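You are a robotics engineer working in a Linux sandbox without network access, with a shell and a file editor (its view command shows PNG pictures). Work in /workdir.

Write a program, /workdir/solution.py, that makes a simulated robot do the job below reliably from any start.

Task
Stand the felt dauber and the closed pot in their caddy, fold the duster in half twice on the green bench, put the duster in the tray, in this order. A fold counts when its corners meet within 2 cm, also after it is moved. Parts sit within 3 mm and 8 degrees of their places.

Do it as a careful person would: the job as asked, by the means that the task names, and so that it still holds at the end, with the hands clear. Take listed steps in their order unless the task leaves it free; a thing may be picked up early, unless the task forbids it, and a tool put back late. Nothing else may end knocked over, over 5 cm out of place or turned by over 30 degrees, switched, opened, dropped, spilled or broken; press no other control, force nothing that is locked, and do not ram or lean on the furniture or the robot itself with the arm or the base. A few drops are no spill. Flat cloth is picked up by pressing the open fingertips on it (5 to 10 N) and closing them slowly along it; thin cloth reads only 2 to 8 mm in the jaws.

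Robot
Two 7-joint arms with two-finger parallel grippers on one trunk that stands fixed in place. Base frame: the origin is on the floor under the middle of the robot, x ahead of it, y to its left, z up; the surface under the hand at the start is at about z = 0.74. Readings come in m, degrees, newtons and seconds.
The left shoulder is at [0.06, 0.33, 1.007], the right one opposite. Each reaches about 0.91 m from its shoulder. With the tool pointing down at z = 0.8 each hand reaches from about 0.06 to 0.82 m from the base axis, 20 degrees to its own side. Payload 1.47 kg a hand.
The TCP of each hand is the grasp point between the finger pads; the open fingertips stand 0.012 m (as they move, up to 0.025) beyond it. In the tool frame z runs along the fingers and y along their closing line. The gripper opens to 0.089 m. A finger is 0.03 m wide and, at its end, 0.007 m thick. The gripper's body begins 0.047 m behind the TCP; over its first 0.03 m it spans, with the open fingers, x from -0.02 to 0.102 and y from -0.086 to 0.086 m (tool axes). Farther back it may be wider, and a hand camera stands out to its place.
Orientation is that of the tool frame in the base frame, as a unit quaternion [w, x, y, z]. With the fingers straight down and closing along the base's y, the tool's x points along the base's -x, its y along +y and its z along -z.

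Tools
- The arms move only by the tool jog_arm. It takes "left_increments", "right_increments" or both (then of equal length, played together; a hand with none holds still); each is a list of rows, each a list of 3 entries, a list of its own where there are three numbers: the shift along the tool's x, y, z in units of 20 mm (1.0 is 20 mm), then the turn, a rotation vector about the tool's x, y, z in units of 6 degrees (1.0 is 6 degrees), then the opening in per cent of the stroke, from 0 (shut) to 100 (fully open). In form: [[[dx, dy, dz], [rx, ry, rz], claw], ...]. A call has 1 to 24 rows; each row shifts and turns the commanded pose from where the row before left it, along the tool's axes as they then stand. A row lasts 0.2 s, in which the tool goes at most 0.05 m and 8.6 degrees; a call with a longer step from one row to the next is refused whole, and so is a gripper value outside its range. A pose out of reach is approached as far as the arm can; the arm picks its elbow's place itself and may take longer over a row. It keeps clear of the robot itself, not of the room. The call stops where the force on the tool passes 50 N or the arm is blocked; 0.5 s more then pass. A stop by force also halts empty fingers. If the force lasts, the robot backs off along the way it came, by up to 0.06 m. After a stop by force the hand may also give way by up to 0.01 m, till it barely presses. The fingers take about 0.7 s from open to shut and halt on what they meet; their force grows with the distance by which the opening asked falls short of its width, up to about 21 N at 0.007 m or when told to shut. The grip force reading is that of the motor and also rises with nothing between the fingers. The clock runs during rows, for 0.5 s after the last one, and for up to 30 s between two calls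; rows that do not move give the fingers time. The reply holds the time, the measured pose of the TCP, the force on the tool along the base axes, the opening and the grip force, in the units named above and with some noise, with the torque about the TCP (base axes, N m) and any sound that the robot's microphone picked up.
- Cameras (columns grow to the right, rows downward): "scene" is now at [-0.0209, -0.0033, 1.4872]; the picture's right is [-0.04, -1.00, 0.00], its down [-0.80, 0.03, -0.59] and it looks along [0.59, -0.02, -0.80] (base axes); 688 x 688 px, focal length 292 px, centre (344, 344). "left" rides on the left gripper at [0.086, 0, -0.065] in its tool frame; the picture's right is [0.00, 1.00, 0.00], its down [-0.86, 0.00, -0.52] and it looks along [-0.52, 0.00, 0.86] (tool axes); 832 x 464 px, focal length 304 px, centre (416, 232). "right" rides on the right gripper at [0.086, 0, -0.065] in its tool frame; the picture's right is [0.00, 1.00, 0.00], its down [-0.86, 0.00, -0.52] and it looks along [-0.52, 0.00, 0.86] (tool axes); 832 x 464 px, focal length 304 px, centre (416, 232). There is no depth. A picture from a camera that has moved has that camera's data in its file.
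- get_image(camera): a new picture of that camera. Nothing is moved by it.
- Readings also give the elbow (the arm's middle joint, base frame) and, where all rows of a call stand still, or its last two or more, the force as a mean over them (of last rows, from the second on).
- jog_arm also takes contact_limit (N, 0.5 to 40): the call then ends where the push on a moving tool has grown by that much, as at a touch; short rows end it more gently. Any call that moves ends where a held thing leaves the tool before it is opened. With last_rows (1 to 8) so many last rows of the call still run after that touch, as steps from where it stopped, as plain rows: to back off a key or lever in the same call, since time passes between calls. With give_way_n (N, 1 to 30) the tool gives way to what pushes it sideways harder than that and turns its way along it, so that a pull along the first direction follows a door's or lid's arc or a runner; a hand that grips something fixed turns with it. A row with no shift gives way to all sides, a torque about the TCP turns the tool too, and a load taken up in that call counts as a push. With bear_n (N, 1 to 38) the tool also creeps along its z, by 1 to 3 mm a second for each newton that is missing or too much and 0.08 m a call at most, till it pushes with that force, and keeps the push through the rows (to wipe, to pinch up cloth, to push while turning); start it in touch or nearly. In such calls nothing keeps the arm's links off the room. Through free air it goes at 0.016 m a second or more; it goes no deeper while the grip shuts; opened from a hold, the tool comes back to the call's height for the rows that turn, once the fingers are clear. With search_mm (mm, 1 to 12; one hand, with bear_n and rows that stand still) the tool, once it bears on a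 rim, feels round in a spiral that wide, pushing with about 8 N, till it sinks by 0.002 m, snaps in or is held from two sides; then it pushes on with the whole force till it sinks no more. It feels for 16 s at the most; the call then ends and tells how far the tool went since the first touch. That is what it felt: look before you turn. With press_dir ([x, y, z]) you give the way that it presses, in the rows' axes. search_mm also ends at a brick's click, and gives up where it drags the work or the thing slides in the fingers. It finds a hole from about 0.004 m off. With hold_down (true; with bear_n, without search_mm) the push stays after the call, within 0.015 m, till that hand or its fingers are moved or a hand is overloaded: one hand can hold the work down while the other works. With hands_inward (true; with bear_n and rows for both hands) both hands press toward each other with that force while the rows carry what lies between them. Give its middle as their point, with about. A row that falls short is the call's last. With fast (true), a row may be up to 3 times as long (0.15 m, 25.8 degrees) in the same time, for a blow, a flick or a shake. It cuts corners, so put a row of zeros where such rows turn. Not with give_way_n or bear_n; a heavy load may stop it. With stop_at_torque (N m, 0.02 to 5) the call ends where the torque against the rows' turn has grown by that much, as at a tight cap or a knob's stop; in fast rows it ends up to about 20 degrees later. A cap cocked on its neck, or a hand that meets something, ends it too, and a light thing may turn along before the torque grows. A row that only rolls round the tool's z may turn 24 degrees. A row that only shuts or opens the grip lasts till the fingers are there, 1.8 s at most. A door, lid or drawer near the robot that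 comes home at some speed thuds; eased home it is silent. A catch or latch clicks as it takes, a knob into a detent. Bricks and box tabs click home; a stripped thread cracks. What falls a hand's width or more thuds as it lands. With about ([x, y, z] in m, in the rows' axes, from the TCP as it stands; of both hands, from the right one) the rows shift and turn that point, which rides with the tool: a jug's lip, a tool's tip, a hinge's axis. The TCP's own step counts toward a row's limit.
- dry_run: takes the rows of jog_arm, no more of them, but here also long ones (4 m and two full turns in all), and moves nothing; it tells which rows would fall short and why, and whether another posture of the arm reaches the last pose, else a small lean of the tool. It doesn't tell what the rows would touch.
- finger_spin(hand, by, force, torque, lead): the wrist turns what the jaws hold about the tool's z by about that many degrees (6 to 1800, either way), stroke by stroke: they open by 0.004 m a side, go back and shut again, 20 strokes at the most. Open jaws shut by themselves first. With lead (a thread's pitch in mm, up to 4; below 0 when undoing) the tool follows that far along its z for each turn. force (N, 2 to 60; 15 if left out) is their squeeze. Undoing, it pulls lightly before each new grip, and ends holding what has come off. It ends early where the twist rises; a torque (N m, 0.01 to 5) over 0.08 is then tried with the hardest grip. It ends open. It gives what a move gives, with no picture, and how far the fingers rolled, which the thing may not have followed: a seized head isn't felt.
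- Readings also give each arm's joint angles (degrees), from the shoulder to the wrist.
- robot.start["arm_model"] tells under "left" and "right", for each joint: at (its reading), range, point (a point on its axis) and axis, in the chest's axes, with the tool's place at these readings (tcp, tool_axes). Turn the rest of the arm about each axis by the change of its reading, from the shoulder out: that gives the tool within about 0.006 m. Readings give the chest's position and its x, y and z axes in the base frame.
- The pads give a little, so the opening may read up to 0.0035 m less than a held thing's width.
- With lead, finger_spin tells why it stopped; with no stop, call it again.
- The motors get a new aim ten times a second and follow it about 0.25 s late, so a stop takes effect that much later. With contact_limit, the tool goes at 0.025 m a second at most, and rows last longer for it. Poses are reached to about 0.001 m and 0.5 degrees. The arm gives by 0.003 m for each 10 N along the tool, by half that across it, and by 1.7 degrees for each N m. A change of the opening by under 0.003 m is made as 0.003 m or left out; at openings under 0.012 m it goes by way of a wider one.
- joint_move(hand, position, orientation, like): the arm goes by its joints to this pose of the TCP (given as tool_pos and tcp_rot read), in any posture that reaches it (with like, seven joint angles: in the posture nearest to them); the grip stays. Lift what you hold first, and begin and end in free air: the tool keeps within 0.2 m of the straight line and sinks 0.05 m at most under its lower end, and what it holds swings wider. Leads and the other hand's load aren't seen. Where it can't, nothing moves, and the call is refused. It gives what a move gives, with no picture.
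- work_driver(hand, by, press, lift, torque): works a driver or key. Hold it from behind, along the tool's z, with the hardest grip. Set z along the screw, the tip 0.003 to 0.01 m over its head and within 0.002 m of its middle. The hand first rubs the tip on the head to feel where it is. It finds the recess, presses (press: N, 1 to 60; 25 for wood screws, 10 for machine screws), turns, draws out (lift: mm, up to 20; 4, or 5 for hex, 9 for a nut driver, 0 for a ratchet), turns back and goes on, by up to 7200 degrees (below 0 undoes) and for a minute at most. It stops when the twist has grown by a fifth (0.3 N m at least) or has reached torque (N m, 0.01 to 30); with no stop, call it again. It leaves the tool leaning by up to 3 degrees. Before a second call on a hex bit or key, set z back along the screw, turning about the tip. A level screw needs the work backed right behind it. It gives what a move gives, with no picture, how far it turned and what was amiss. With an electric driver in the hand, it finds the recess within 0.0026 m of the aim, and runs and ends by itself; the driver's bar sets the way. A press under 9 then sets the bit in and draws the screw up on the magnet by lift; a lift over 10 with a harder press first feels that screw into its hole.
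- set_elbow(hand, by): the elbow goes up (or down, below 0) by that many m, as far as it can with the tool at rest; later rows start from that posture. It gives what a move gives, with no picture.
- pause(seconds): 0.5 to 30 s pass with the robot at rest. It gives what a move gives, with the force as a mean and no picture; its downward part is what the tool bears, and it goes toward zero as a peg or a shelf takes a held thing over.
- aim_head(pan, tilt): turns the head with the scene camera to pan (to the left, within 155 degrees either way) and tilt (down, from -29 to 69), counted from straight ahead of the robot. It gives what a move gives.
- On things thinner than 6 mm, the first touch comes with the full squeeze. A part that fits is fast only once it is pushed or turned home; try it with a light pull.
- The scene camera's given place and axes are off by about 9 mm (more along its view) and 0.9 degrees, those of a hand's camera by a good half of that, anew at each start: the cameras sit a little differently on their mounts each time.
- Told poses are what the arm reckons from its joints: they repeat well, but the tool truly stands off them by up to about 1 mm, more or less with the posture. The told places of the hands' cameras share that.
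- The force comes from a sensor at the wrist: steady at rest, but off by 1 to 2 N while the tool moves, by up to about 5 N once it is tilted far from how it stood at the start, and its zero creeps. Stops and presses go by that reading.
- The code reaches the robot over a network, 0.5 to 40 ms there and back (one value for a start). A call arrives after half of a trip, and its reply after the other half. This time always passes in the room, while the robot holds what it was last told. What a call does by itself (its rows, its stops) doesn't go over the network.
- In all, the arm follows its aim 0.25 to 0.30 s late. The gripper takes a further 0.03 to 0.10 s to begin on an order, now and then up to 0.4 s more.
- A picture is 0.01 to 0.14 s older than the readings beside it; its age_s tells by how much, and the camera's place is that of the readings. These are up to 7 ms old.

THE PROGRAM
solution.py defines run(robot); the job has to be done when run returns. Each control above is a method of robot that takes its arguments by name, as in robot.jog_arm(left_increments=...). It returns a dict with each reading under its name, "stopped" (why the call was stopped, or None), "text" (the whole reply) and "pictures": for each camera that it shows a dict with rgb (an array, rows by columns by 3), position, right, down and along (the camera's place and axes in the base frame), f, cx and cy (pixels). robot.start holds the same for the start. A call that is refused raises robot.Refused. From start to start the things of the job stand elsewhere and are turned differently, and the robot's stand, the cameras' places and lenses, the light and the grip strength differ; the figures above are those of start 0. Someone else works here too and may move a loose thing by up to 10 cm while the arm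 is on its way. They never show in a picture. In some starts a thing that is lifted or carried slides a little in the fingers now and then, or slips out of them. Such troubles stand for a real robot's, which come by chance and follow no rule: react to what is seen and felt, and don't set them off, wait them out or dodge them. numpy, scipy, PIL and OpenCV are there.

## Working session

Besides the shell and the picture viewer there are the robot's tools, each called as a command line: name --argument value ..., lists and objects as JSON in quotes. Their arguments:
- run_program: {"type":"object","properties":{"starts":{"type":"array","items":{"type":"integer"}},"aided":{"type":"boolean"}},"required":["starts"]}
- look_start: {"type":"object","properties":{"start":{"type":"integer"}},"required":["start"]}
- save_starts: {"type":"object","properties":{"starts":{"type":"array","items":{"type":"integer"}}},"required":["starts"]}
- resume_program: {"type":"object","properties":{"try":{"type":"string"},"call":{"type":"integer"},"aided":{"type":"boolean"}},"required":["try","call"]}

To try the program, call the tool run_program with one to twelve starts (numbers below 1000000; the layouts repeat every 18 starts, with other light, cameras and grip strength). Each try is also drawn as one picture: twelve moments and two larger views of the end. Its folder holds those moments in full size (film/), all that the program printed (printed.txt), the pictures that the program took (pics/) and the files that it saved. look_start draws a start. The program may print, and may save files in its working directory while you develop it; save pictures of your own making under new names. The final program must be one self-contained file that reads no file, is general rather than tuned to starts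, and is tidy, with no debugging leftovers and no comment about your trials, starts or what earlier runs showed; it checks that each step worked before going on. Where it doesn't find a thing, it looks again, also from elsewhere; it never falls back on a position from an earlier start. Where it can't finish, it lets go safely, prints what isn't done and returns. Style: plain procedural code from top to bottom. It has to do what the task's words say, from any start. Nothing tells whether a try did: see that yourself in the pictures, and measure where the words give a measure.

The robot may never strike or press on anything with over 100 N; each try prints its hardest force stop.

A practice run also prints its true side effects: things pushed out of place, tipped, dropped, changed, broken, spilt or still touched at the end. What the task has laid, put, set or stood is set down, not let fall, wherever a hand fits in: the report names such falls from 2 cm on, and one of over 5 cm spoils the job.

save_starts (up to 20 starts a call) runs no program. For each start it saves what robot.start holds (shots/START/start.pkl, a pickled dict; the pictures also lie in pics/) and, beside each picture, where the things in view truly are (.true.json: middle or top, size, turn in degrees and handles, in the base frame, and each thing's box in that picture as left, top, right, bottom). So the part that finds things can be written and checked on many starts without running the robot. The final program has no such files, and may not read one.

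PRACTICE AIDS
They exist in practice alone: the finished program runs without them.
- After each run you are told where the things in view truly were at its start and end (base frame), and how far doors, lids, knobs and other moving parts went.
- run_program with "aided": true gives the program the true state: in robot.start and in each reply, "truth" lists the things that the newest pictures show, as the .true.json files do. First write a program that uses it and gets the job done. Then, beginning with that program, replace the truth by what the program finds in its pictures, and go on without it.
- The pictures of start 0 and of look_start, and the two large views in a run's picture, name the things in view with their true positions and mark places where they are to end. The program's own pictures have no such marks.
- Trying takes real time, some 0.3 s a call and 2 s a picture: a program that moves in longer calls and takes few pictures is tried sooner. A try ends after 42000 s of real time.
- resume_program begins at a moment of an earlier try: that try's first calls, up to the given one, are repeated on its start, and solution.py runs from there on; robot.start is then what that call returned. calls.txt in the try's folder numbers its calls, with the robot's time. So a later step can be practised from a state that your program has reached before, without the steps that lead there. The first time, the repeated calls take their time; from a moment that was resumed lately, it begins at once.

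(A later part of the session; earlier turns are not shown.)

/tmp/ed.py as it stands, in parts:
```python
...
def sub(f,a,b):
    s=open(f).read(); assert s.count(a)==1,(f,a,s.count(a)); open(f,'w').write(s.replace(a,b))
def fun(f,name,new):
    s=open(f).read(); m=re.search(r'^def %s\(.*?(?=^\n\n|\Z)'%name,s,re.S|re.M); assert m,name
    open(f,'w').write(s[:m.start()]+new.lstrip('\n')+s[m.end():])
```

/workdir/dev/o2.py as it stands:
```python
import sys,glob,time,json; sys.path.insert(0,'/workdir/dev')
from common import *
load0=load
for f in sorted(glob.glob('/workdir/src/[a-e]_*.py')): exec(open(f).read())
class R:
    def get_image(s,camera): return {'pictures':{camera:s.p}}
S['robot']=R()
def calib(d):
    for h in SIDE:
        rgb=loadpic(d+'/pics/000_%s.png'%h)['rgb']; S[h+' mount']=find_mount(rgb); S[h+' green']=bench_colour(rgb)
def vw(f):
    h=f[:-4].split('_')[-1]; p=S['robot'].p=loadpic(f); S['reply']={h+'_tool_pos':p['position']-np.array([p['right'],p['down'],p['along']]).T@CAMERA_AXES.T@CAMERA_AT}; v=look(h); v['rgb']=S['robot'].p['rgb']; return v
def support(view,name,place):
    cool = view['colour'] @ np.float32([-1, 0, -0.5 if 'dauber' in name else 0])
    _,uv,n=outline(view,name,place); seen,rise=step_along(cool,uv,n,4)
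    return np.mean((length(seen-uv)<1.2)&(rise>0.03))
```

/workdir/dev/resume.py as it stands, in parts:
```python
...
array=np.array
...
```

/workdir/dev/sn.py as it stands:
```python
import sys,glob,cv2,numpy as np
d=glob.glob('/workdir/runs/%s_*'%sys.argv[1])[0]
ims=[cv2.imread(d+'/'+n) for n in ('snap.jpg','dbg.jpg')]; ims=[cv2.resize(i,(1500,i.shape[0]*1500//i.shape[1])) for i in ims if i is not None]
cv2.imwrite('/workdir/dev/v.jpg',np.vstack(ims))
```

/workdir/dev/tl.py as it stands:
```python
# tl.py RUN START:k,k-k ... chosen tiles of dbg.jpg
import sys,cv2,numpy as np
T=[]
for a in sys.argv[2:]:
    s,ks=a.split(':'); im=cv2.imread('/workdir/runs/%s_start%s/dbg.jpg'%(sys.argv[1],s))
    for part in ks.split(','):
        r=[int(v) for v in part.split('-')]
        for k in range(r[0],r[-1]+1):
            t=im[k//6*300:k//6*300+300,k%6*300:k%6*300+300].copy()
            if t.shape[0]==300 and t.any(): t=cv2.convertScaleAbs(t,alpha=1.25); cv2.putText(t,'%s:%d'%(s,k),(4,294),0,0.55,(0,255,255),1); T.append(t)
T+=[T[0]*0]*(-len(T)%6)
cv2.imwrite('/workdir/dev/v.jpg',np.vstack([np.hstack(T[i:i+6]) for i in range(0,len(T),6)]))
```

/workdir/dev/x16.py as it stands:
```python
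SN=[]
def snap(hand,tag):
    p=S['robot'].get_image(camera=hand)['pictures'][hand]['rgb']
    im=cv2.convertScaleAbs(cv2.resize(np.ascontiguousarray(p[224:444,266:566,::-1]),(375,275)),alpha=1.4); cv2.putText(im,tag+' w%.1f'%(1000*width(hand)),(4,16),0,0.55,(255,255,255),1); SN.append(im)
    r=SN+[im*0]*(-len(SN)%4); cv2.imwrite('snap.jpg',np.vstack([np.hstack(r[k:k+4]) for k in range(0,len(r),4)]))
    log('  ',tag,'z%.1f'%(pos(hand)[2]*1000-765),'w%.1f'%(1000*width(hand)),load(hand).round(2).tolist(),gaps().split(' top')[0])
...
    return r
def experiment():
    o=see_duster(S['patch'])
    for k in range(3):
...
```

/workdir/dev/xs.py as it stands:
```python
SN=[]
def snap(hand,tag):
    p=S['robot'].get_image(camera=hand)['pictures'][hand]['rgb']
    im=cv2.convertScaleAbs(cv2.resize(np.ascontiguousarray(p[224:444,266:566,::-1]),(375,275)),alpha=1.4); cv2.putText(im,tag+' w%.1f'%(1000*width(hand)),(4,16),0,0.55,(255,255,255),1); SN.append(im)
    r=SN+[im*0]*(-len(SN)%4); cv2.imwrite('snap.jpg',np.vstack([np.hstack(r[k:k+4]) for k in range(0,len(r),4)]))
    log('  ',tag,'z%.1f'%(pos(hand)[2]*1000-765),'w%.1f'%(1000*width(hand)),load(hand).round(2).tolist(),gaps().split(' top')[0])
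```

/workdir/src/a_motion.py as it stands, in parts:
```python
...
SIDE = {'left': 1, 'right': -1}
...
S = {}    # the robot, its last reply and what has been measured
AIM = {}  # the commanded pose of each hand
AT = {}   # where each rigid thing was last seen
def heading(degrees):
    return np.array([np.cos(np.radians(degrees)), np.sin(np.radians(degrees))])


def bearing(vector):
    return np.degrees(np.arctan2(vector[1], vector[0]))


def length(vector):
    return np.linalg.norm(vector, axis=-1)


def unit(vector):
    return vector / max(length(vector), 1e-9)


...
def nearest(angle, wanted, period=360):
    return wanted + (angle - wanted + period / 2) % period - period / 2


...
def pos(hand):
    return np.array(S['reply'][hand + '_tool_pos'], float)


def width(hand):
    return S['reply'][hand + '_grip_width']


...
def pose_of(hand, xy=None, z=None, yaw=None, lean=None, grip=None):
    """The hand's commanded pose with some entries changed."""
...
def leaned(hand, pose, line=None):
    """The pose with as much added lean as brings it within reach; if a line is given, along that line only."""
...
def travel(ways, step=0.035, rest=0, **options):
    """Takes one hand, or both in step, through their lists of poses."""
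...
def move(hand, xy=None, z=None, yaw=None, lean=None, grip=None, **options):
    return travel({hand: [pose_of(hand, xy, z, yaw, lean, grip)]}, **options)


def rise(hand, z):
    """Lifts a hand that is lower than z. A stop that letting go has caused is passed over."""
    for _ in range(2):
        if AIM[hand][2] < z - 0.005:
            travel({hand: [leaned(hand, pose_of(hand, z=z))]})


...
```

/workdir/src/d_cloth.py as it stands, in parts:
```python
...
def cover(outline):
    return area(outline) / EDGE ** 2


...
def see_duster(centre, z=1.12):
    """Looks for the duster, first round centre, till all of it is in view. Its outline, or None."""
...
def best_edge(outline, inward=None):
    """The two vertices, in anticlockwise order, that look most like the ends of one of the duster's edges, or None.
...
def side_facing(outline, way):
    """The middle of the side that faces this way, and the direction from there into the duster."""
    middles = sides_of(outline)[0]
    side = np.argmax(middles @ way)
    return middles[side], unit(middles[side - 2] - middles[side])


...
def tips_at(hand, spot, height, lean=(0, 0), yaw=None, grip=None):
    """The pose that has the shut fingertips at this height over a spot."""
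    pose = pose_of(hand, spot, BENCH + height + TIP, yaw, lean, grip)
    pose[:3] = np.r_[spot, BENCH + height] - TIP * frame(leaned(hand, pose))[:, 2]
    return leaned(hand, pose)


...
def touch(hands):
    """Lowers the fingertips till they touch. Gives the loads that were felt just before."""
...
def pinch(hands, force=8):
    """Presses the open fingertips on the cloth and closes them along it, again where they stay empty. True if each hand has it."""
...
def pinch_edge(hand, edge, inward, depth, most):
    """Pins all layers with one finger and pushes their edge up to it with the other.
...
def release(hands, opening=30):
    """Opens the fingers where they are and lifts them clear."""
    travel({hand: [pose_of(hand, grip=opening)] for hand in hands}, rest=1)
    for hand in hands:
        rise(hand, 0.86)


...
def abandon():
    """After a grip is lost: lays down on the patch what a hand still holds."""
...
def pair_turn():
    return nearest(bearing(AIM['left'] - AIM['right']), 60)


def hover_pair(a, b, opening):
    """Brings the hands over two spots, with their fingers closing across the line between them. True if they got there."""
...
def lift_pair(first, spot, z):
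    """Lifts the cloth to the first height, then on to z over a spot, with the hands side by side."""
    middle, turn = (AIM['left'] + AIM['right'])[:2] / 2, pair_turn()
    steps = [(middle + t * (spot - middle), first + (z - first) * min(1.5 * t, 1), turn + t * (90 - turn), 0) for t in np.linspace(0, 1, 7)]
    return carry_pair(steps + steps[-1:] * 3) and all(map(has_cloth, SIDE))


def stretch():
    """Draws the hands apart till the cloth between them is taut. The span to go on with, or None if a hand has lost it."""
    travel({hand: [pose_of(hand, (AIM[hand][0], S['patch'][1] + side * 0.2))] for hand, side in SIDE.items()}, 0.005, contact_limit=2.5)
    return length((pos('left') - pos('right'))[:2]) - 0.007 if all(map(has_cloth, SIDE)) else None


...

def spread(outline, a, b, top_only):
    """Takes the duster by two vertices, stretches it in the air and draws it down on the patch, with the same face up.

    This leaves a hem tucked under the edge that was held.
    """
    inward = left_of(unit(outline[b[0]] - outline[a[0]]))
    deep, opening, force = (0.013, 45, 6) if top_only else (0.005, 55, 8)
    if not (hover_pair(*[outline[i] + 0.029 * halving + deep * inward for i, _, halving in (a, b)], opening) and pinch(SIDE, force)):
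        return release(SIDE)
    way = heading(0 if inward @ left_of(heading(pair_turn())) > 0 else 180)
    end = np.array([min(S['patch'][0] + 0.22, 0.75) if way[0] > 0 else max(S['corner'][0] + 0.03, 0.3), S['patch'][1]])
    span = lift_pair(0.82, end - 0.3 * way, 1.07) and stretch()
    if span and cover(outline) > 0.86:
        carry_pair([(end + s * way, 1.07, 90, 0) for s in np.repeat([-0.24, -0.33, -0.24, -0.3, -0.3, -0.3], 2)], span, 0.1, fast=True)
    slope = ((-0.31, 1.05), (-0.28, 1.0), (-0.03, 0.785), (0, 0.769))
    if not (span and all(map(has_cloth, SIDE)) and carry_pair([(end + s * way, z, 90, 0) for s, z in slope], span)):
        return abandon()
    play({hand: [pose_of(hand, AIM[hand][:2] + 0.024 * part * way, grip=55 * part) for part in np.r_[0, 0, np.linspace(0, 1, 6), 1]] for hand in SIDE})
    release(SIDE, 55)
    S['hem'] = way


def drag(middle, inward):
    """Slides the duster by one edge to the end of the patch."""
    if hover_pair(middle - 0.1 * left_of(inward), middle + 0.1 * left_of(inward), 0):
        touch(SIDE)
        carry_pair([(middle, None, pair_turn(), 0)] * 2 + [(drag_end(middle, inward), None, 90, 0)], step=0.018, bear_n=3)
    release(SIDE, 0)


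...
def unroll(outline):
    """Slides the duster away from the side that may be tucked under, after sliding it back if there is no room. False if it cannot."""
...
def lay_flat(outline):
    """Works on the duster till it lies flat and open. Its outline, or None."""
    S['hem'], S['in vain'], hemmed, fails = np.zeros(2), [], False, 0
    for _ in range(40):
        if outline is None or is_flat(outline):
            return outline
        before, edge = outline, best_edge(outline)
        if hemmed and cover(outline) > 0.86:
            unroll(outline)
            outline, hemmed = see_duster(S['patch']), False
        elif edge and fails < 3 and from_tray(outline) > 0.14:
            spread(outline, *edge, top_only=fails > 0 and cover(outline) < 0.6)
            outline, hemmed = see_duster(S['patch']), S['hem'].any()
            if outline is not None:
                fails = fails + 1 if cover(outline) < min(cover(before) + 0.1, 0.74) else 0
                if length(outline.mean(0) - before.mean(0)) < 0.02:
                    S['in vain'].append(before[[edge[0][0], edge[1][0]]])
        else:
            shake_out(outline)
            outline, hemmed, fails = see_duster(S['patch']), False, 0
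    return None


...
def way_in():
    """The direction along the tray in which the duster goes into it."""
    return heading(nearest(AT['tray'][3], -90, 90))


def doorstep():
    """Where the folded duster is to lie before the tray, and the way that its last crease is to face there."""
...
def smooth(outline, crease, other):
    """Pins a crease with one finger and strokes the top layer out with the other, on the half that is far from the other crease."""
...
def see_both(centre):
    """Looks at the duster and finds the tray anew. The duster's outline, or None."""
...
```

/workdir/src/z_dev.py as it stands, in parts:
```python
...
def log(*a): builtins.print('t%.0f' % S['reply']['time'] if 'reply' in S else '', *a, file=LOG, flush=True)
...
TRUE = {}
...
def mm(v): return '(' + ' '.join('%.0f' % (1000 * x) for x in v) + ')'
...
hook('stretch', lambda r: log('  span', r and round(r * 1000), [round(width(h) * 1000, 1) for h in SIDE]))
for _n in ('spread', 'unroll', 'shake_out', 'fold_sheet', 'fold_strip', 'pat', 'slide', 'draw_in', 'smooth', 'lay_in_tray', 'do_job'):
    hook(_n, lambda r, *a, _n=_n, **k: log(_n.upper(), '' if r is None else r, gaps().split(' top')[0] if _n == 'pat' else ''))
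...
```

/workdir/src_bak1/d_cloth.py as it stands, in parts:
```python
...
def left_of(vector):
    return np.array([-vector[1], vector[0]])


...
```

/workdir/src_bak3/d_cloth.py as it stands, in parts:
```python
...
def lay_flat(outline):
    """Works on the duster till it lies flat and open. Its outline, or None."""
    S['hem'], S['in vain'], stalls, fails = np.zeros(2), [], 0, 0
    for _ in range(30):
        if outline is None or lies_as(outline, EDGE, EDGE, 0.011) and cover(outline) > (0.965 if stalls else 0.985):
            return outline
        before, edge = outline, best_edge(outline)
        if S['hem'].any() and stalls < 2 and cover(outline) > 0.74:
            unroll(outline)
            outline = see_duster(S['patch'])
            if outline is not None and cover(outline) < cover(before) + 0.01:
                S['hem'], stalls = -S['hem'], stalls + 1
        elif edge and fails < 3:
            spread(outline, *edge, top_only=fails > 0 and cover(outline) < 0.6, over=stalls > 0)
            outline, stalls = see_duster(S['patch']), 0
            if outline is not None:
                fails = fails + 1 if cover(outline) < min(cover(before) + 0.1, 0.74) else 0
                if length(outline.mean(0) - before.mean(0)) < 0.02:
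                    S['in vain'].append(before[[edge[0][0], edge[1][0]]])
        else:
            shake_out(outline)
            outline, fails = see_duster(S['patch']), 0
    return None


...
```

resume_program --try "073_start70" --call 96 --aided true

```text
start 70: the program ran to its end; ended at 405 s after 139 calls; force stops 0; side effects: none; picture: runs/077_start70/film.png
truly, at the start (base frame, m): caddy middle [0.443, -0.146, 0.748], turned -100.0 degrees; turned pot middle [0.346, -0.168, 0.759], turned 165.0 degrees; turned lid middle [0.419, -0.015, 0.756], turned 44.0 degrees; felt dauber middle [0.394, -0.253, 0.767], turned -131.0 degrees; duster middle [0.442, 0.207, 0.754], its own corners [[0.511, 0.195, 0.742], [0.531, 0.154, 0.761], [0.318, 0.185, 0.741], [0.442, 0.3, 0.741]], 30% lying open; green bench top [0.64, -0.27, 0.74], turned 180.0 degrees; tray top [0.642, -0.118, 0.745], turned -76.0 degrees; maple pillar middle [0.412, -0.323, 0.822], turned -90.0 degrees; maple pillar middle [0.412, -0.371, 0.822], turned -90.0 degrees; red candle middle [0.358, -0.323, 0.78], turned -90.0 degrees; maple pillar middle [0.412, -0.419, 0.822], turned -90.0 degrees; red candle middle [0.358, -0.371, 0.78], turned -90.0 degrees; maple pillar middle [0.412, -0.467, 0.822], turned -90.0 degrees; red candle middle [0.358, -0.419, 0.78], turned -90.0 degrees; pillar rack middle [0.385, -0.395, 0.752], turned -90.0 degrees; red candle middle [0.358, -0.467, 0.78], turned -90.0 degrees
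truly, at the end (base frame, m): caddy middle [0.445, -0.147, 0.748], turned -100.0 degrees; turned pot middle [0.45, -0.119, 0.763], turned 165.0 degrees; turned lid middle [0.45, -0.119, 0.79], turned 44.0 degrees; felt dauber middle [0.437, -0.189, 0.771], turned -131.0 degrees; duster middle [0.446, 0.175, 0.742], its own corners [[0.357, 0.333, 0.741], [0.599, 0.325, 0.741], [0.59, 0.016, 0.741], [0.328, 0.046, 0.742]], 86% lying open; green bench top [0.64, -0.27, 0.74], turned 180.0 degrees; tray top [0.642, -0.118, 0.745], turned -76.0 degrees; maple pillar middle [0.412, -0.467, 0.822], turned -90.0 degrees; fan shaft middle [0.358, -0.734, 0.825], turned -90.0 degrees; maple pillar middle [0.412, -0.419, 0.822], turned -90.0 degrees; turned tree middle [0.358, -0.546, 0.783], turned -90.0 degrees; turned tree middle [0.358, -0.593, 0.783], turned -90.0 degrees; turned tree middle [0.358, -0.64, 0.783], turned -90.0 degrees; red candle middle [0.358, -0.467, 0.78], turned -90.0 degrees; maple pillar middle [0.412, -0.371, 0.822], turned -90.0 degrees; turned tree middle [0.358, -0.687, 0.783], turned -90.0 degrees
truly, parts that move: postal carton right wall turns from 90 (shut) to 0 (open) degrees: 2 at the start, 2 to 2 on the way, 2 at the end; postal carton back top flap turns from 90 (shut) to 0 (open) degrees: 0 at the start, 0 to 0 on the way, 0 at the end; postal carton back wall turns from 90 (shut) to 0 (open) degrees: 178 at the start, 178 to 178 on the way, 178 at the end; postal carton right bottom flap turns from 90 (shut) to 0 (open) degrees: -0 at the start, -0 to -0 on the way, -0 at the end; postal carton back bottom flap turns from 90 (shut) to 0 (open) degrees: 0 at the start, 0 to 0 on the way, 0 at the end
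```

```bash
cd /workdir; python3 dev/sn.py 077
```

```text
(no output)
```

View /workdir/dev/v.jpg

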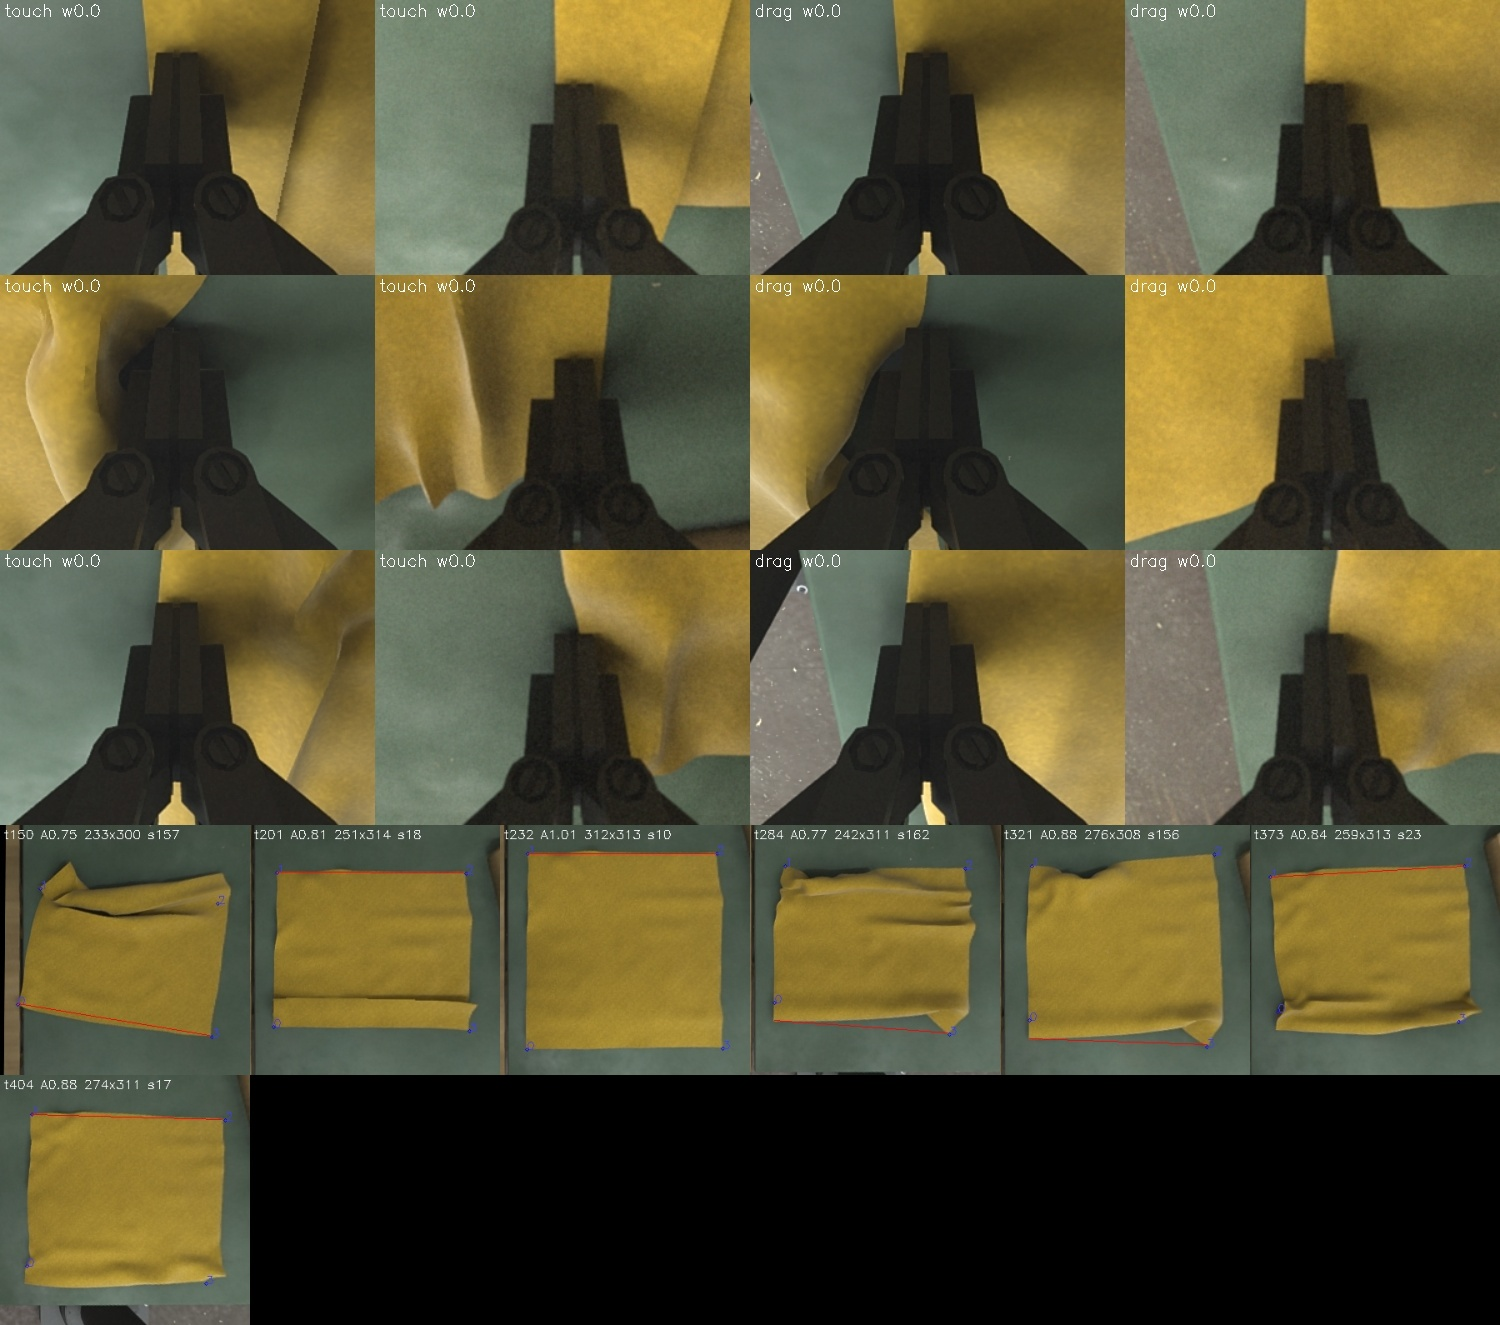

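```bash
cd /workdir; cp -r src src_bak4; cat dev/ed.py; cd dev; cat > e1.py <<'E'
from ed import *
f='d_cloth.py'
fun(f,'carry_pair','''def carry_pair(steps, span=None, step=0.025, lean=(0, 0), **options):
    """Moves both hands as one through steps of (middle, z, turn, opening); a z of None keeps the height. True if they got through."""
    span, now = span or length((AIM['left'] - AIM['right'])[:2]), pair_turn()
    return travel({hand: [leaned(hand, pose_of(hand, middle + side * span / 2 * heading(turn), z, AIM[hand][3] + turn - now, lean, grip))
                          for middle, z, turn, grip in steps] for hand, side in SIDE.items()}, step, **options)
''')
fun(f,'spread','''def spread(outline, a, b, top_only):
    """Takes the duster by two vertices, stretches it in the air and draws it down on the patch, with the same face up.

    The edge that was held lands pointing forward, with a pleat behind it.
    """
    inward = left_of(unit(outline[b[0]] - outline[a[0]]))
    deep, opening, force = (0.013, 45, 6) if top_only else (0.005, 55, 8) if cover(outline) < 0.5 else (0.018, 45, 8)
    if not (hover_pair(*[outline[i] + 0.029 * halving + deep * inward for i, _, halving in (a, b)], opening) and pinch(SIDE, force)):
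        return release(SIDE)
    way = heading(0 if inward @ left_of(heading(pair_turn())) > 0 else 180)
    end = np.array([0.615 if way[0] > 0 else np.clip(S['corner'][0] + 0.15, 0.44, 0.48), S['patch'][1]])
    span = lift_pair(0.82, end - 0.26 * way, 1.06) and stretch()
    slope, landing = ([(end + s * way, z, 90, 0) for s, z in steps] for steps in (
        ((-0.27, 1.04), (-0.24, 0.99), (-0.12, 0.895)), ((-0.01, 0.81), (0.008, 0.805), (0, 0.774))))
    if not (span and carry_pair(slope, span) and carry_pair(landing, span, 0.018, 25 * way)):
        return abandon()
    for _ in range(2):
        if carry_pair([(end + s * way, z, 90, 25) for s, z in ((0, 0.775), (0, 0.775), (0, 0.775), (-0.025, 0.825))], span, 0.02, 25 * way):
            break
    release(SIDE, 25)
    S['hem'] = way
''')
fun(f,'drag','''def tug(outline, way):
    """Slides the duster by the very edge that faces this way, which draws out pleats, and a hem under the opposite edge."""
    middle, inward = side_facing(outline, way)
    along, depth = (outline - middle) @ left_of(inward), (outline - middle) @ inward
    spots = [middle + aside * left_of(inward) + (0.006 + depth[(abs(along - aside) < 0.012) & (depth < 0.1)].max(initial=-0.02)) * inward
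             for aside in (-0.1, 0.1)]
    middle = np.mean(spots, 0)
    end = np.array([np.clip(middle[0] + 0.13 * way[0], max(S['corner'][0] + 0.015, 0.3), 0.76), S['patch'][1]])
    if (end - middle) @ way > 0.02 and hover_pair(*spots, 0):
        touch(SIDE)
        carry_pair([(middle, None, pair_turn(), 0)] * 2 + [(end, None, 90, 0)], step=0.018, bear_n=3)
        release(SIDE, 0)
''')
fun(f,'drag_end','')
fun(f,'unroll','')
sub(f,'''[], False, 0
    for _ in range(40):''','''[], 0, 0
    for _ in range(60):''')
sub(f,"S['in vain'], hemmed, fails","S['in vain'], tugs, fails")
sub(f,'''        if hemmed and cover(outline) > 0.86:
            unroll(outline)
            outline, hemmed = see_duster(S['patch']), False
''','''        if tugs and cover(outline) > (0.74 if tugs == 3 else 0.84):
            tug(outline, S['hem'] if tugs % 2 else -S['hem'])
            outline, tugs = see_duster(S['patch']), tugs - 1
''')
sub(f,"outline, hemmed = see_duster(S['patch']), S['hem'].any()","outline, tugs = see_duster(S['patch']), 3 * S['hem'].any()")
sub(f,"outline, hemmed, fails = see_duster(S['patch']), False, 0","outline, tugs, fails = see_duster(S['patch']), 0, 0")
sub('z_dev.py',"'spread', 'unroll',","'spread', 'tug',")
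E
python3 e1.py; sed -i "s/elif l.startswith('UNROLL'): out.append('U' if 'True' in l else 'u')/elif l.startswith('TUG'): out.append('U')/" ls.py
grep -n -A3 -B3 "def tug\|folding the duster" ../src/d_cloth.py | head -40
cat xs.py > x16.py; cat >> x16.py <<'E'
_cp=carry_pair
def carry_pair(steps, span=None, step=0.025, lean=(0,0), **o):
    r=_cp(steps,span,step,lean,**o)
    if step==0.018 and length(np.array(lean))>1: snap('left','land'); snap('right','land')
    return r
def experiment():
    o=see_duster(S['patch'])
    for k in range(3):
        spread(o,*best_edge(o),False); o=see_duster(S['patch']); tug(o,S['hem']); o=see_duster(S['patch'])
E
python3 resume.py 073_start70 1 x16.py
```

```text
import re
def sub(f,a,b):
    s=open(f).read(); assert s.count(a)==1,(f,a,s.count(a)); open(f,'w').write(s.replace(a,b))
def fun(f,name,new):
    s=open(f).read(); m=re.search(r'^def %s\(.*?(?=^\n\n|\Z)'%name,s,re.S|re.M); assert m,name
    open(f,'w').write(s[:m.start()]+new.lstrip('\n')+s[m.end():])
360-    return False
361-
362-
363:# ---------------------------------------------------------------- folding the duster
364-
365-def fold_sheet(outline):
366-    """Lifts the flat duster along a middle line, so that the halves hang together, and lays it down as a strip."""
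['96 148.5 s get_image\n']Traceback (most recent call last):
  File "/workdir/dev/e1.py", line 3, in <module>
    fun(f,'carry_pair','''def carry_pair(steps, span=None, step=0.025, lean=(0, 0), **options):
    ~~~^^^^^^^^^^^^^^^^^^^^^^^^^^^^^^^^^^^^^^^^^^^^^^^^^^^^^^^^^^^^^^^^^^^^^^^^^^^^^^^^^^^^^^^^
        """Moves both hands as one through steps of (middle, z, turn, opening); a z of None keeps the height. True if they got through."""
        ^^^^^^^^^^^^^^^^^^^^^^^^^^^^^^^^^^^^^^^^^^^^^^^^^^^^^^^^^^^^^^^^^^^^^^^^^^^^^^^^^^^^^^^^^^^^^^^^^^^^^^^^^^^^^^^^^^^^^^^^^^^^^^^^^^
    ...<2 lines>...
                              for middle, z, turn, grip in steps] for hand, side in SIDE.items()}, step, **options)
                              ^^^^^^^^^^^^^^^^^^^^^^^^^^^^^^^^^^^^^^^^^^^^^^^^^^^^^^^^^^^^^^^^^^^^^^^^^^^^^^^^^^^^^
    ''')
    ^^^^
  File "/workdir/dev/ed.py", line 5, in fun
    s=open(f).read(); m=re.search(r'^def %s\(.*?(?=^\n\n|\Z)'%name,s,re.S|re.M); assert m,name
      ~~~~^^^
FileNotFoundError: [Errno 2] No such file or directory: 'd_cloth.py'
```

```bash
cd /workdir/src; PYTHONPATH=../dev python3 ../dev/e1.py; cat > ../dev/tidy.py <<'E'
import re,glob
for f in glob.glob('/workdir/src/[a-e]_*.py'):
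    s=open(f).read(); open(f,'w').write(re.sub(r'\n{4,}','\n\n\n',s))
E
python3 ../dev/tidy.py; cd ../dev; python3 resume.py 073_start70 1 x16.py; python3 -m pyflakes ../solution.py | head -5
```

```text
['96 148.5 s get_image\n']
python3.13: No module named pyflakes
```

resume_program --try "073_start70" --call 96 --aided true

```text
start 70: the program ran to its end; ended at 373 s after 117 calls; force stops 0; side effects: none; picture: runs/078_start70/film.png
truly, at the start (base frame, m): caddy middle [0.443, -0.146, 0.748], turned -100.0 degrees; turned pot middle [0.346, -0.168, 0.759], turned 165.0 degrees; turned lid middle [0.419, -0.015, 0.756], turned 44.0 degrees; felt dauber middle [0.394, -0.253, 0.767], turned -131.0 degrees; duster middle [0.442, 0.207, 0.754], its own corners [[0.511, 0.195, 0.742], [0.531, 0.154, 0.761], [0.318, 0.185, 0.741], [0.442, 0.3, 0.741]], 30% lying open; green bench top [0.64, -0.27, 0.74], turned 180.0 degrees; tray top [0.642, -0.118, 0.745], turned -76.0 degrees; maple pillar middle [0.412, -0.323, 0.822], turned -90.0 degrees; maple pillar middle [0.412, -0.371, 0.822], turned -90.0 degrees; red candle middle [0.358, -0.323, 0.78], turned -90.0 degrees; maple pillar middle [0.412, -0.419, 0.822], turned -90.0 degrees; red candle middle [0.358, -0.371, 0.78], turned -90.0 degrees; maple pillar middle [0.412, -0.467, 0.822], turned -90.0 degrees; red candle middle [0.358, -0.419, 0.78], turned -90.0 degrees; pillar rack middle [0.385, -0.395, 0.752], turned -90.0 degrees; red candle middle [0.358, -0.467, 0.78], turned -90.0 degrees
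truly, at the end (base frame, m): caddy middle [0.445, -0.147, 0.748], turned -100.0 degrees; turned pot middle [0.45, -0.119, 0.763], turned 165.0 degrees; turned lid middle [0.45, -0.119, 0.79], turned 44.0 degrees; felt dauber middle [0.437, -0.189, 0.771], turned -131.0 degrees; duster middle [0.434, 0.178, 0.744], its own corners [[0.303, 0.046, 0.746], [0.312, 0.35, 0.741], [0.593, 0.243, 0.741], [0.546, 0.004, 0.741]], 80% lying open; green bench top [0.64, -0.27, 0.74], turned 180.0 degrees; tray top [0.642, -0.118, 0.745], turned -76.0 degrees; maple pillar middle [0.412, -0.467, 0.822], turned -90.0 degrees; fan shaft middle [0.358, -0.734, 0.825], turned -90.0 degrees; maple pillar middle [0.412, -0.419, 0.822], turned -90.0 degrees; turned tree middle [0.358, -0.546, 0.783], turned -90.0 degrees; turned tree middle [0.358, -0.593, 0.783], turned -90.0 degrees; turned tree middle [0.358, -0.64, 0.783], turned -90.0 degrees; red candle middle [0.358, -0.467, 0.78], turned -90.0 degrees; maple pillar middle [0.412, -0.371, 0.822], turned -90.0 degrees; turned tree middle [0.358, -0.687, 0.783], turned -90.0 degrees
truly, parts that move: postal carton right wall turns from 90 (shut) to 0 (open) degrees: 2 at the start, 2 to 2 on the way, 2 at the end; postal carton back top flap turns from 90 (shut) to 0 (open) degrees: 0 at the start, 0 to 0 on the way, 0 at the end; postal carton back wall turns from 90 (shut) to 0 (open) degrees: 178 at the start, 178 to 178 on the way, 178 at the end; postal carton right bottom flap turns from 90 (shut) to 0 (open) degrees: -0 at the start, -0 to -0 on the way, -0 at the end; postal carton back bottom flap turns from 90 (shut) to 0 (open) degrees: 0 at the start, 0 to 0 on the way, 0 at the end
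```

```bash
cd /workdir; python3 dev/sn.py 078
```

```text
(no output)
```

View /workdir/dev/v.jpg

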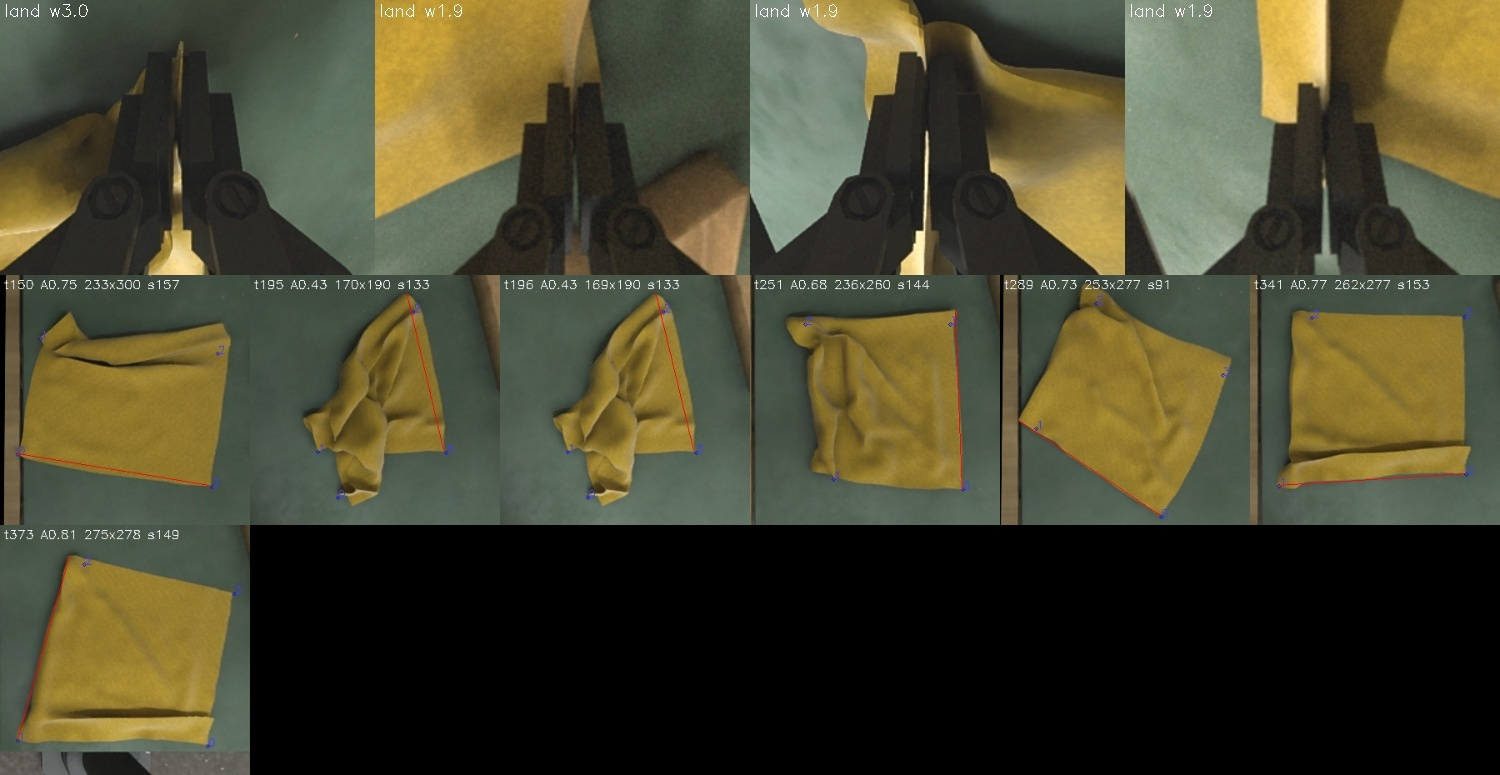

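```bash
cd /workdir; cut -c1-200 runs/078*/log.txt
```

```text
t150 T A0.75 233x300 s157 
t175   STOP jog_arm stopped in row 4 (right hand): the held thing left the tool; the commanded pose is now the measured one
t176  lift_pair False (577 360 822) w1.9 | (535 98 819) w0.0
t192  drape None (372 192 860) w27.4 | (420 -560 1060) w88.8
t192  abandon None (372 192 860) w27.4 | (420 -560 1060) w88.8
t192 SPREAD  
t195 T A0.43 170x190 s133 
t195 TUG  
t196 T A0.43 169x190 s133 
t229   span 220 [3.0, 1.9]
t234    land z9.6 w3.0 [[1.0, -1.4, 0.6], [0.19, 0.19, 0.06]] gap 208,229
t234    land z11.2 w1.9 [[0.7, 0.2, 4.5], [0.02, 0.09, 0.0]] gap 208,229
t240 SPREAD  
t251 T A0.68 236x260 s144 
t274 TUG  
t289 T A0.73 253x277 s91 
t319   span 238 [1.9, 1.9]
t325    land z8.3 w1.9 [[-0.9, -0.2, 0.2], [-0.17, -0.15, 0.06]] gap 244,255
t325    land z8.4 w1.9 [[0.4, 1.3, 0.7], [0.02, -0.01, 0.0]] gap 244,255
t329 SPREAD  
t341 T A0.77 262x277 s153 
t362 TUG  
t373 T A0.81 275x278 s149 
```

```bash
cd /workdir; ls runs/078*/pics | tail -8; python3 - <<'E'
import cv2,glob,numpy as np
f=sorted(glob.glob('runs/078*/pics/*.png'))
ims=[cv2.resize(cv2.imread(x)[60:330,260:580],None,fx=2.3,fy=2.3,interpolation=cv2.INTER_CUBIC) for x in f[-2:]]
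cv2.imwrite('dev/v.jpg',cv2.convertScaleAbs(np.hstack(ims),alpha=1.3))
E
tail -22 runs/078*/calls.txt | cut -c1-150
```

```text
220_left.json
220_left.png
221_right.json
221_right.png
233_left.json
233_left.png
253_left.json
253_left.png
192 336.9 s jog_arm
193 339.1 s jog_arm
194 340.6 s jog_arm
195 340.6 s get_image
196 343.2 s jog_arm
197 346.4 s joint_move
198 348.7 s jog_arm
199 350.4 s jog_arm
200 351.9 s jog_arm
201 354.1 s jog_arm
202 356.2 s jog_arm
203 358.4 s jog_arm
204 359.3 s jog_arm
205 360.4 s jog_arm
206 361.7 s jog_arm
207 362.9 s jog_arm
208 364.6 s jog_arm
209 367.0 s joint_move
210 368.8 s jog_arm
211 370.9 s jog_arm
212 372.6 s jog_arm
213 372.6 s get_image
```

View /workdir/dev/v.jpg

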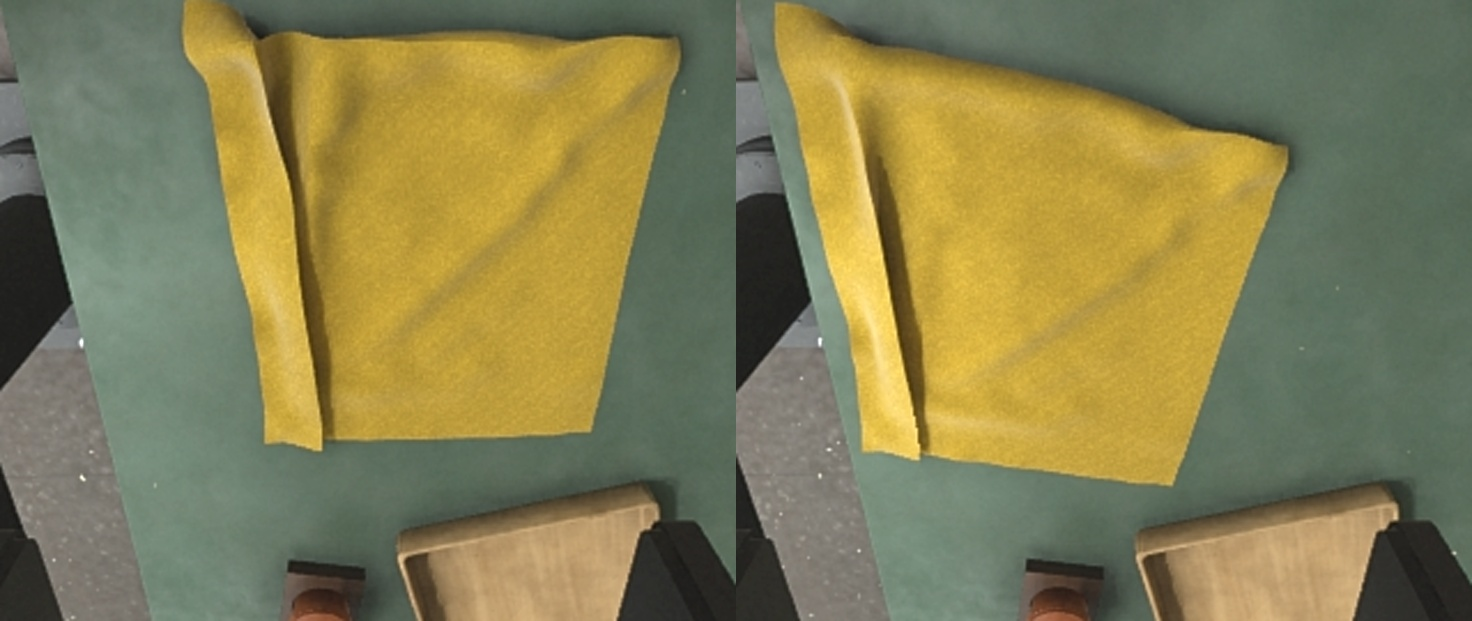

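```bash
cd /workdir; for s in 67 69 68 71; do echo $s; grep -B2 -A3 "d50" runs/073_start$s/log.txt | grep -v "find\|STOP\|DRAW\|SLIDE" | cut -c1-150; done; python3 dev/tl.py 073 67:8-10 69:7-9 68:8-9 71:7-8 78:8-9
```

```text
67
t444 T A0.27 162x163 s6 st8,1 gap 10 top 15 (720 88 8)(719 92 1)(721 89 5)(728 93 4)
t466  pinch_edge True d50 w12.3>12.3 gap 11
t480 T A0.29 167x172 s16 st5,5 gap 32 top 27 (640 -146 8)(636 -114 6)(636 -117 12)(643 -123 11)
69
t393 T A0.26 158x158 s5 st1,2 gap 12 top 14 (742 186 11)(738 191 1)(741 188 6)(738 193 7)
t414  pinch_edge True d50 w11.5>11.5 gap 7
t428 T A0.31 166x187 s18 st15,14 gap 61 top 36 (711 -71 10)(698 -12 6)(701 -31 9)(697 -28 9)
68
t408 T A0.28 162x165 s4 st0,2 gap 11 top 14 (688 140 5)(685 142 1)(690 145 1)(696 145 2)
t427  pinch_edge True d50 w11.1>11.1 gap 11
t441 T A0.28 165x165 s8 st16,4 gap 23 top 27 (664 -102 9)(655 -83 6)(660 -80 6)(664 -79 7)
71
t367 T A0.27 161x162 s9 st26,10 gap 13 top 17 (589 78 5)(591 81 1)(594 81 2)(587 90 1)
t386  pinch_edge True d50 w7.2>7.2 gap 13
t399 T A0.27 156x164 s8 st10,8 gap 10 top 28 (679 -130 10)(676 -121 6)(680 -124 6)(678 -121 6)
```

View /workdir/dev/v.jpg

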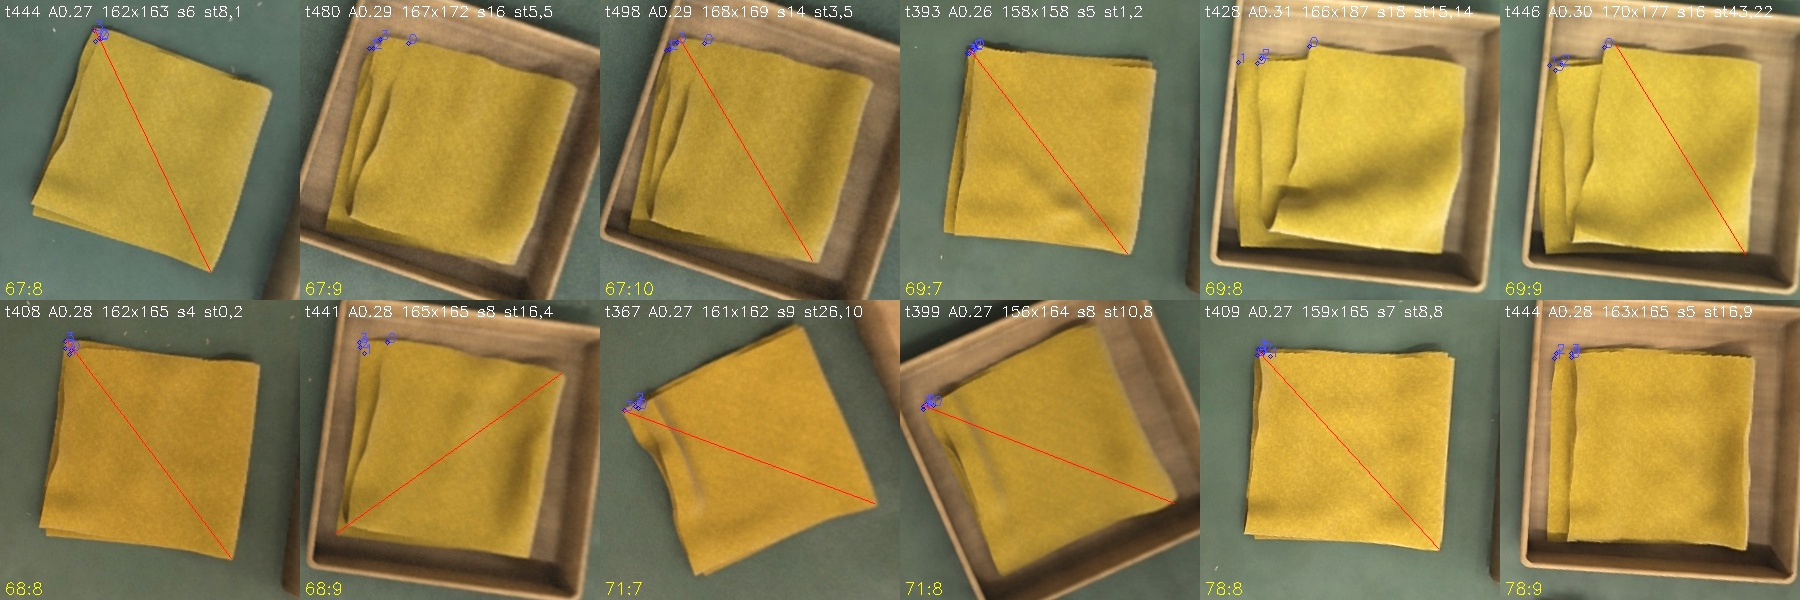

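```bash
cd /workdir/dev; cat xs.py > x17.py; cat >> x17.py <<'E'
def offs(tag):
    C=np.array(TRUE['duster']['own_corners']); s=(C[:,:2]-pos('right')[:2])@way_in()
    log('  ',tag,'behind',mm(-s),'z',mm(C[:,2]-0.74),'w%.1f'%(width('right')*1000))
def draw_in(outline, L=25):
    edge, inward = side_facing(outline, S['crease'])
    thickness = pinch_edge('right', edge, inward, 0.05, 0.02)
    offs('pinched'); snap('right','pinched')
    way, here, yaw = way_in(), AIM['right'][:2], AIM['right'][3]
    travel({'right':[tips_at('right', here, 0.015), tips_at('right', here - 0.02 * inward, 0.065)]},0.015); offs('lifted'); snap('right','lifted')
    yaw += nearest(bearing(way) - bearing(-inward), 0)
    for s,height,lean in ((-0.09, 0.065,0), (-0.04, 0.055,0), (0, 0.035,L/2), (0.045, 0.017,L)):
        travel({'right': [tips_at('right', AT['tray'][:2] + s * way, height, lean*way, yaw=yaw)]}, 0.015); offs('at %.2f'%s)
        if s>=0: snap('right','at %.2f'%s)
    move('right', grip=25, rest=2); offs('open'); snap('right','open')
    move('right', AIM['right'][:2] - 0.04*np.tan(np.radians(L)) * way, AIM['right'][2] + 0.04, step=0.015); offs('off'); snap('right','off')
    rise('right', 0.86)
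    S['crease'] = way
def experiment():
    o=see_duster(doorstep()[0],0.97)
    draw_in(o); o=see_both(AT['tray'][:2])
    for k in range(2):
        smooth(o,S['crease'],-left_of(S['crease'])); o=see_both(AT['tray'][:2])
E
python3 resume.py 073_start69 7 x17.py
```

```text
['228 393.1 s get_image\n']
```

resume_program --try "073_start69" --call 228 --aided true

```text
start 69: the program ran to its end; ended at 470 s after 56 calls; force stops 0; side effects: none; picture: runs/079_start69/film.png
truly, at the start (base frame, m): caddy middle [0.438, -0.146, 0.748], turned -92.0 degrees; turned pot middle [0.386, 0.039, 0.759], turned -133.0 degrees; turned lid middle [0.35, -0.149, 0.756], turned -88.0 degrees; felt dauber middle [0.357, -0.258, 0.767], turned -164.0 degrees; duster middle [0.46, 0.248, 0.757], its own corners [[0.49, 0.302, 0.741], [0.559, 0.223, 0.763], [0.369, 0.167, 0.741], [0.426, 0.317, 0.741]], 28% lying open; green bench top [0.64, -0.27, 0.74], turned 180.0 degrees; tray top [0.633, -0.104, 0.745], turned -96.0 degrees; maple pillar middle [0.412, -0.323, 0.822], turned -90.0 degrees; maple pillar middle [0.412, -0.371, 0.822], turned -90.0 degrees; red candle middle [0.358, -0.323, 0.78], turned -90.0 degrees; maple pillar middle [0.412, -0.419, 0.822], turned -90.0 degrees; red candle middle [0.358, -0.371, 0.78], turned -90.0 degrees; pillar rack middle [0.385, -0.395, 0.752], turned -90.0 degrees; red candle middle [0.358, -0.419, 0.78], turned -90.0 degrees; maple pillar middle [0.412, -0.467, 0.822], turned -90.0 degrees; tray middle [0.633, -0.104, 0.755], turned -96.0 degrees
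truly, at the end (base frame, m): caddy middle [0.438, -0.145, 0.748], turned -92.0 degrees; turned pot middle [0.44, -0.116, 0.763], turned -136.0 degrees; turned lid middle [0.439, -0.116, 0.79], turned -88.0 degrees; felt dauber middle [0.437, -0.187, 0.771], turned -165.0 degrees; duster middle [0.626, -0.091, 0.75], its own corners [[0.701, -0.031, 0.754], [0.698, -0.011, 0.746], [0.697, -0.023, 0.752], [0.692, -0.015, 0.755]], 24% lying open; green bench top [0.64, -0.27, 0.74], turned 180.0 degrees; tray top [0.633, -0.104, 0.745], turned -96.0 degrees; tray middle [0.633, -0.104, 0.755], turned -96.0 degrees; red tape gun middle [0.504, 0.5, 0.769], turned 0.0 degrees; postal carton back bottom flap middle [0.391, 0.7, 0.751], turned to 0.0 degrees (shut 90.0, open 0.0); postal carton back wall middle [0.48, 0.7, 0.751], turned to 178.0 degrees (shut 90.0, open 0.0); maple pillar middle [0.412, -0.323, 0.822], turned -90.0 degrees; postal carton back top flap middle [0.569, 0.7, 0.751], turned to 0.0 degrees (shut 90.0, open 0.0); vane wheel middle [0.578, -0.38, 0.763], turned -90.0 degrees; maple pillar middle [0.412, -0.371, 0.822], turned -90.0 degrees; red candle middle [0.358, -0.323, 0.78], turned -90.0 degrees
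truly, parts that move: postal carton right bottom flap turns from 90 (shut) to 0 (open) degrees: -0 at the start, -0 to -0 on the way, -0 at the end; postal carton right wall turns from 90 (shut) to 0 (open) degrees: 2 at the start, 2 to 2 on the way, 2 at the end; postal carton back bottom flap turns from 90 (shut) to 0 (open) degrees: 0 at the start, 0 to 0 on the way, 0 at the end; postal carton back wall turns from 90 (shut) to 0 (open) degrees: 178 at the start, 178 to 178 on the way, 178 at the end; postal carton back top flap turns from 90 (shut) to 0 (open) degrees: 0 at the start, 0 to 0 on the way, 0 at the end; postal carton front bottom flap turns from 90 (shut) to 0 (open) degrees: 0 at the start, 0 to 0 on the way, 0 at the end; postal carton left bottom flap turns from 90 (shut) to 0 (open) degrees: 0 at the start, 0 to 0 on the way, 0 at the end
```

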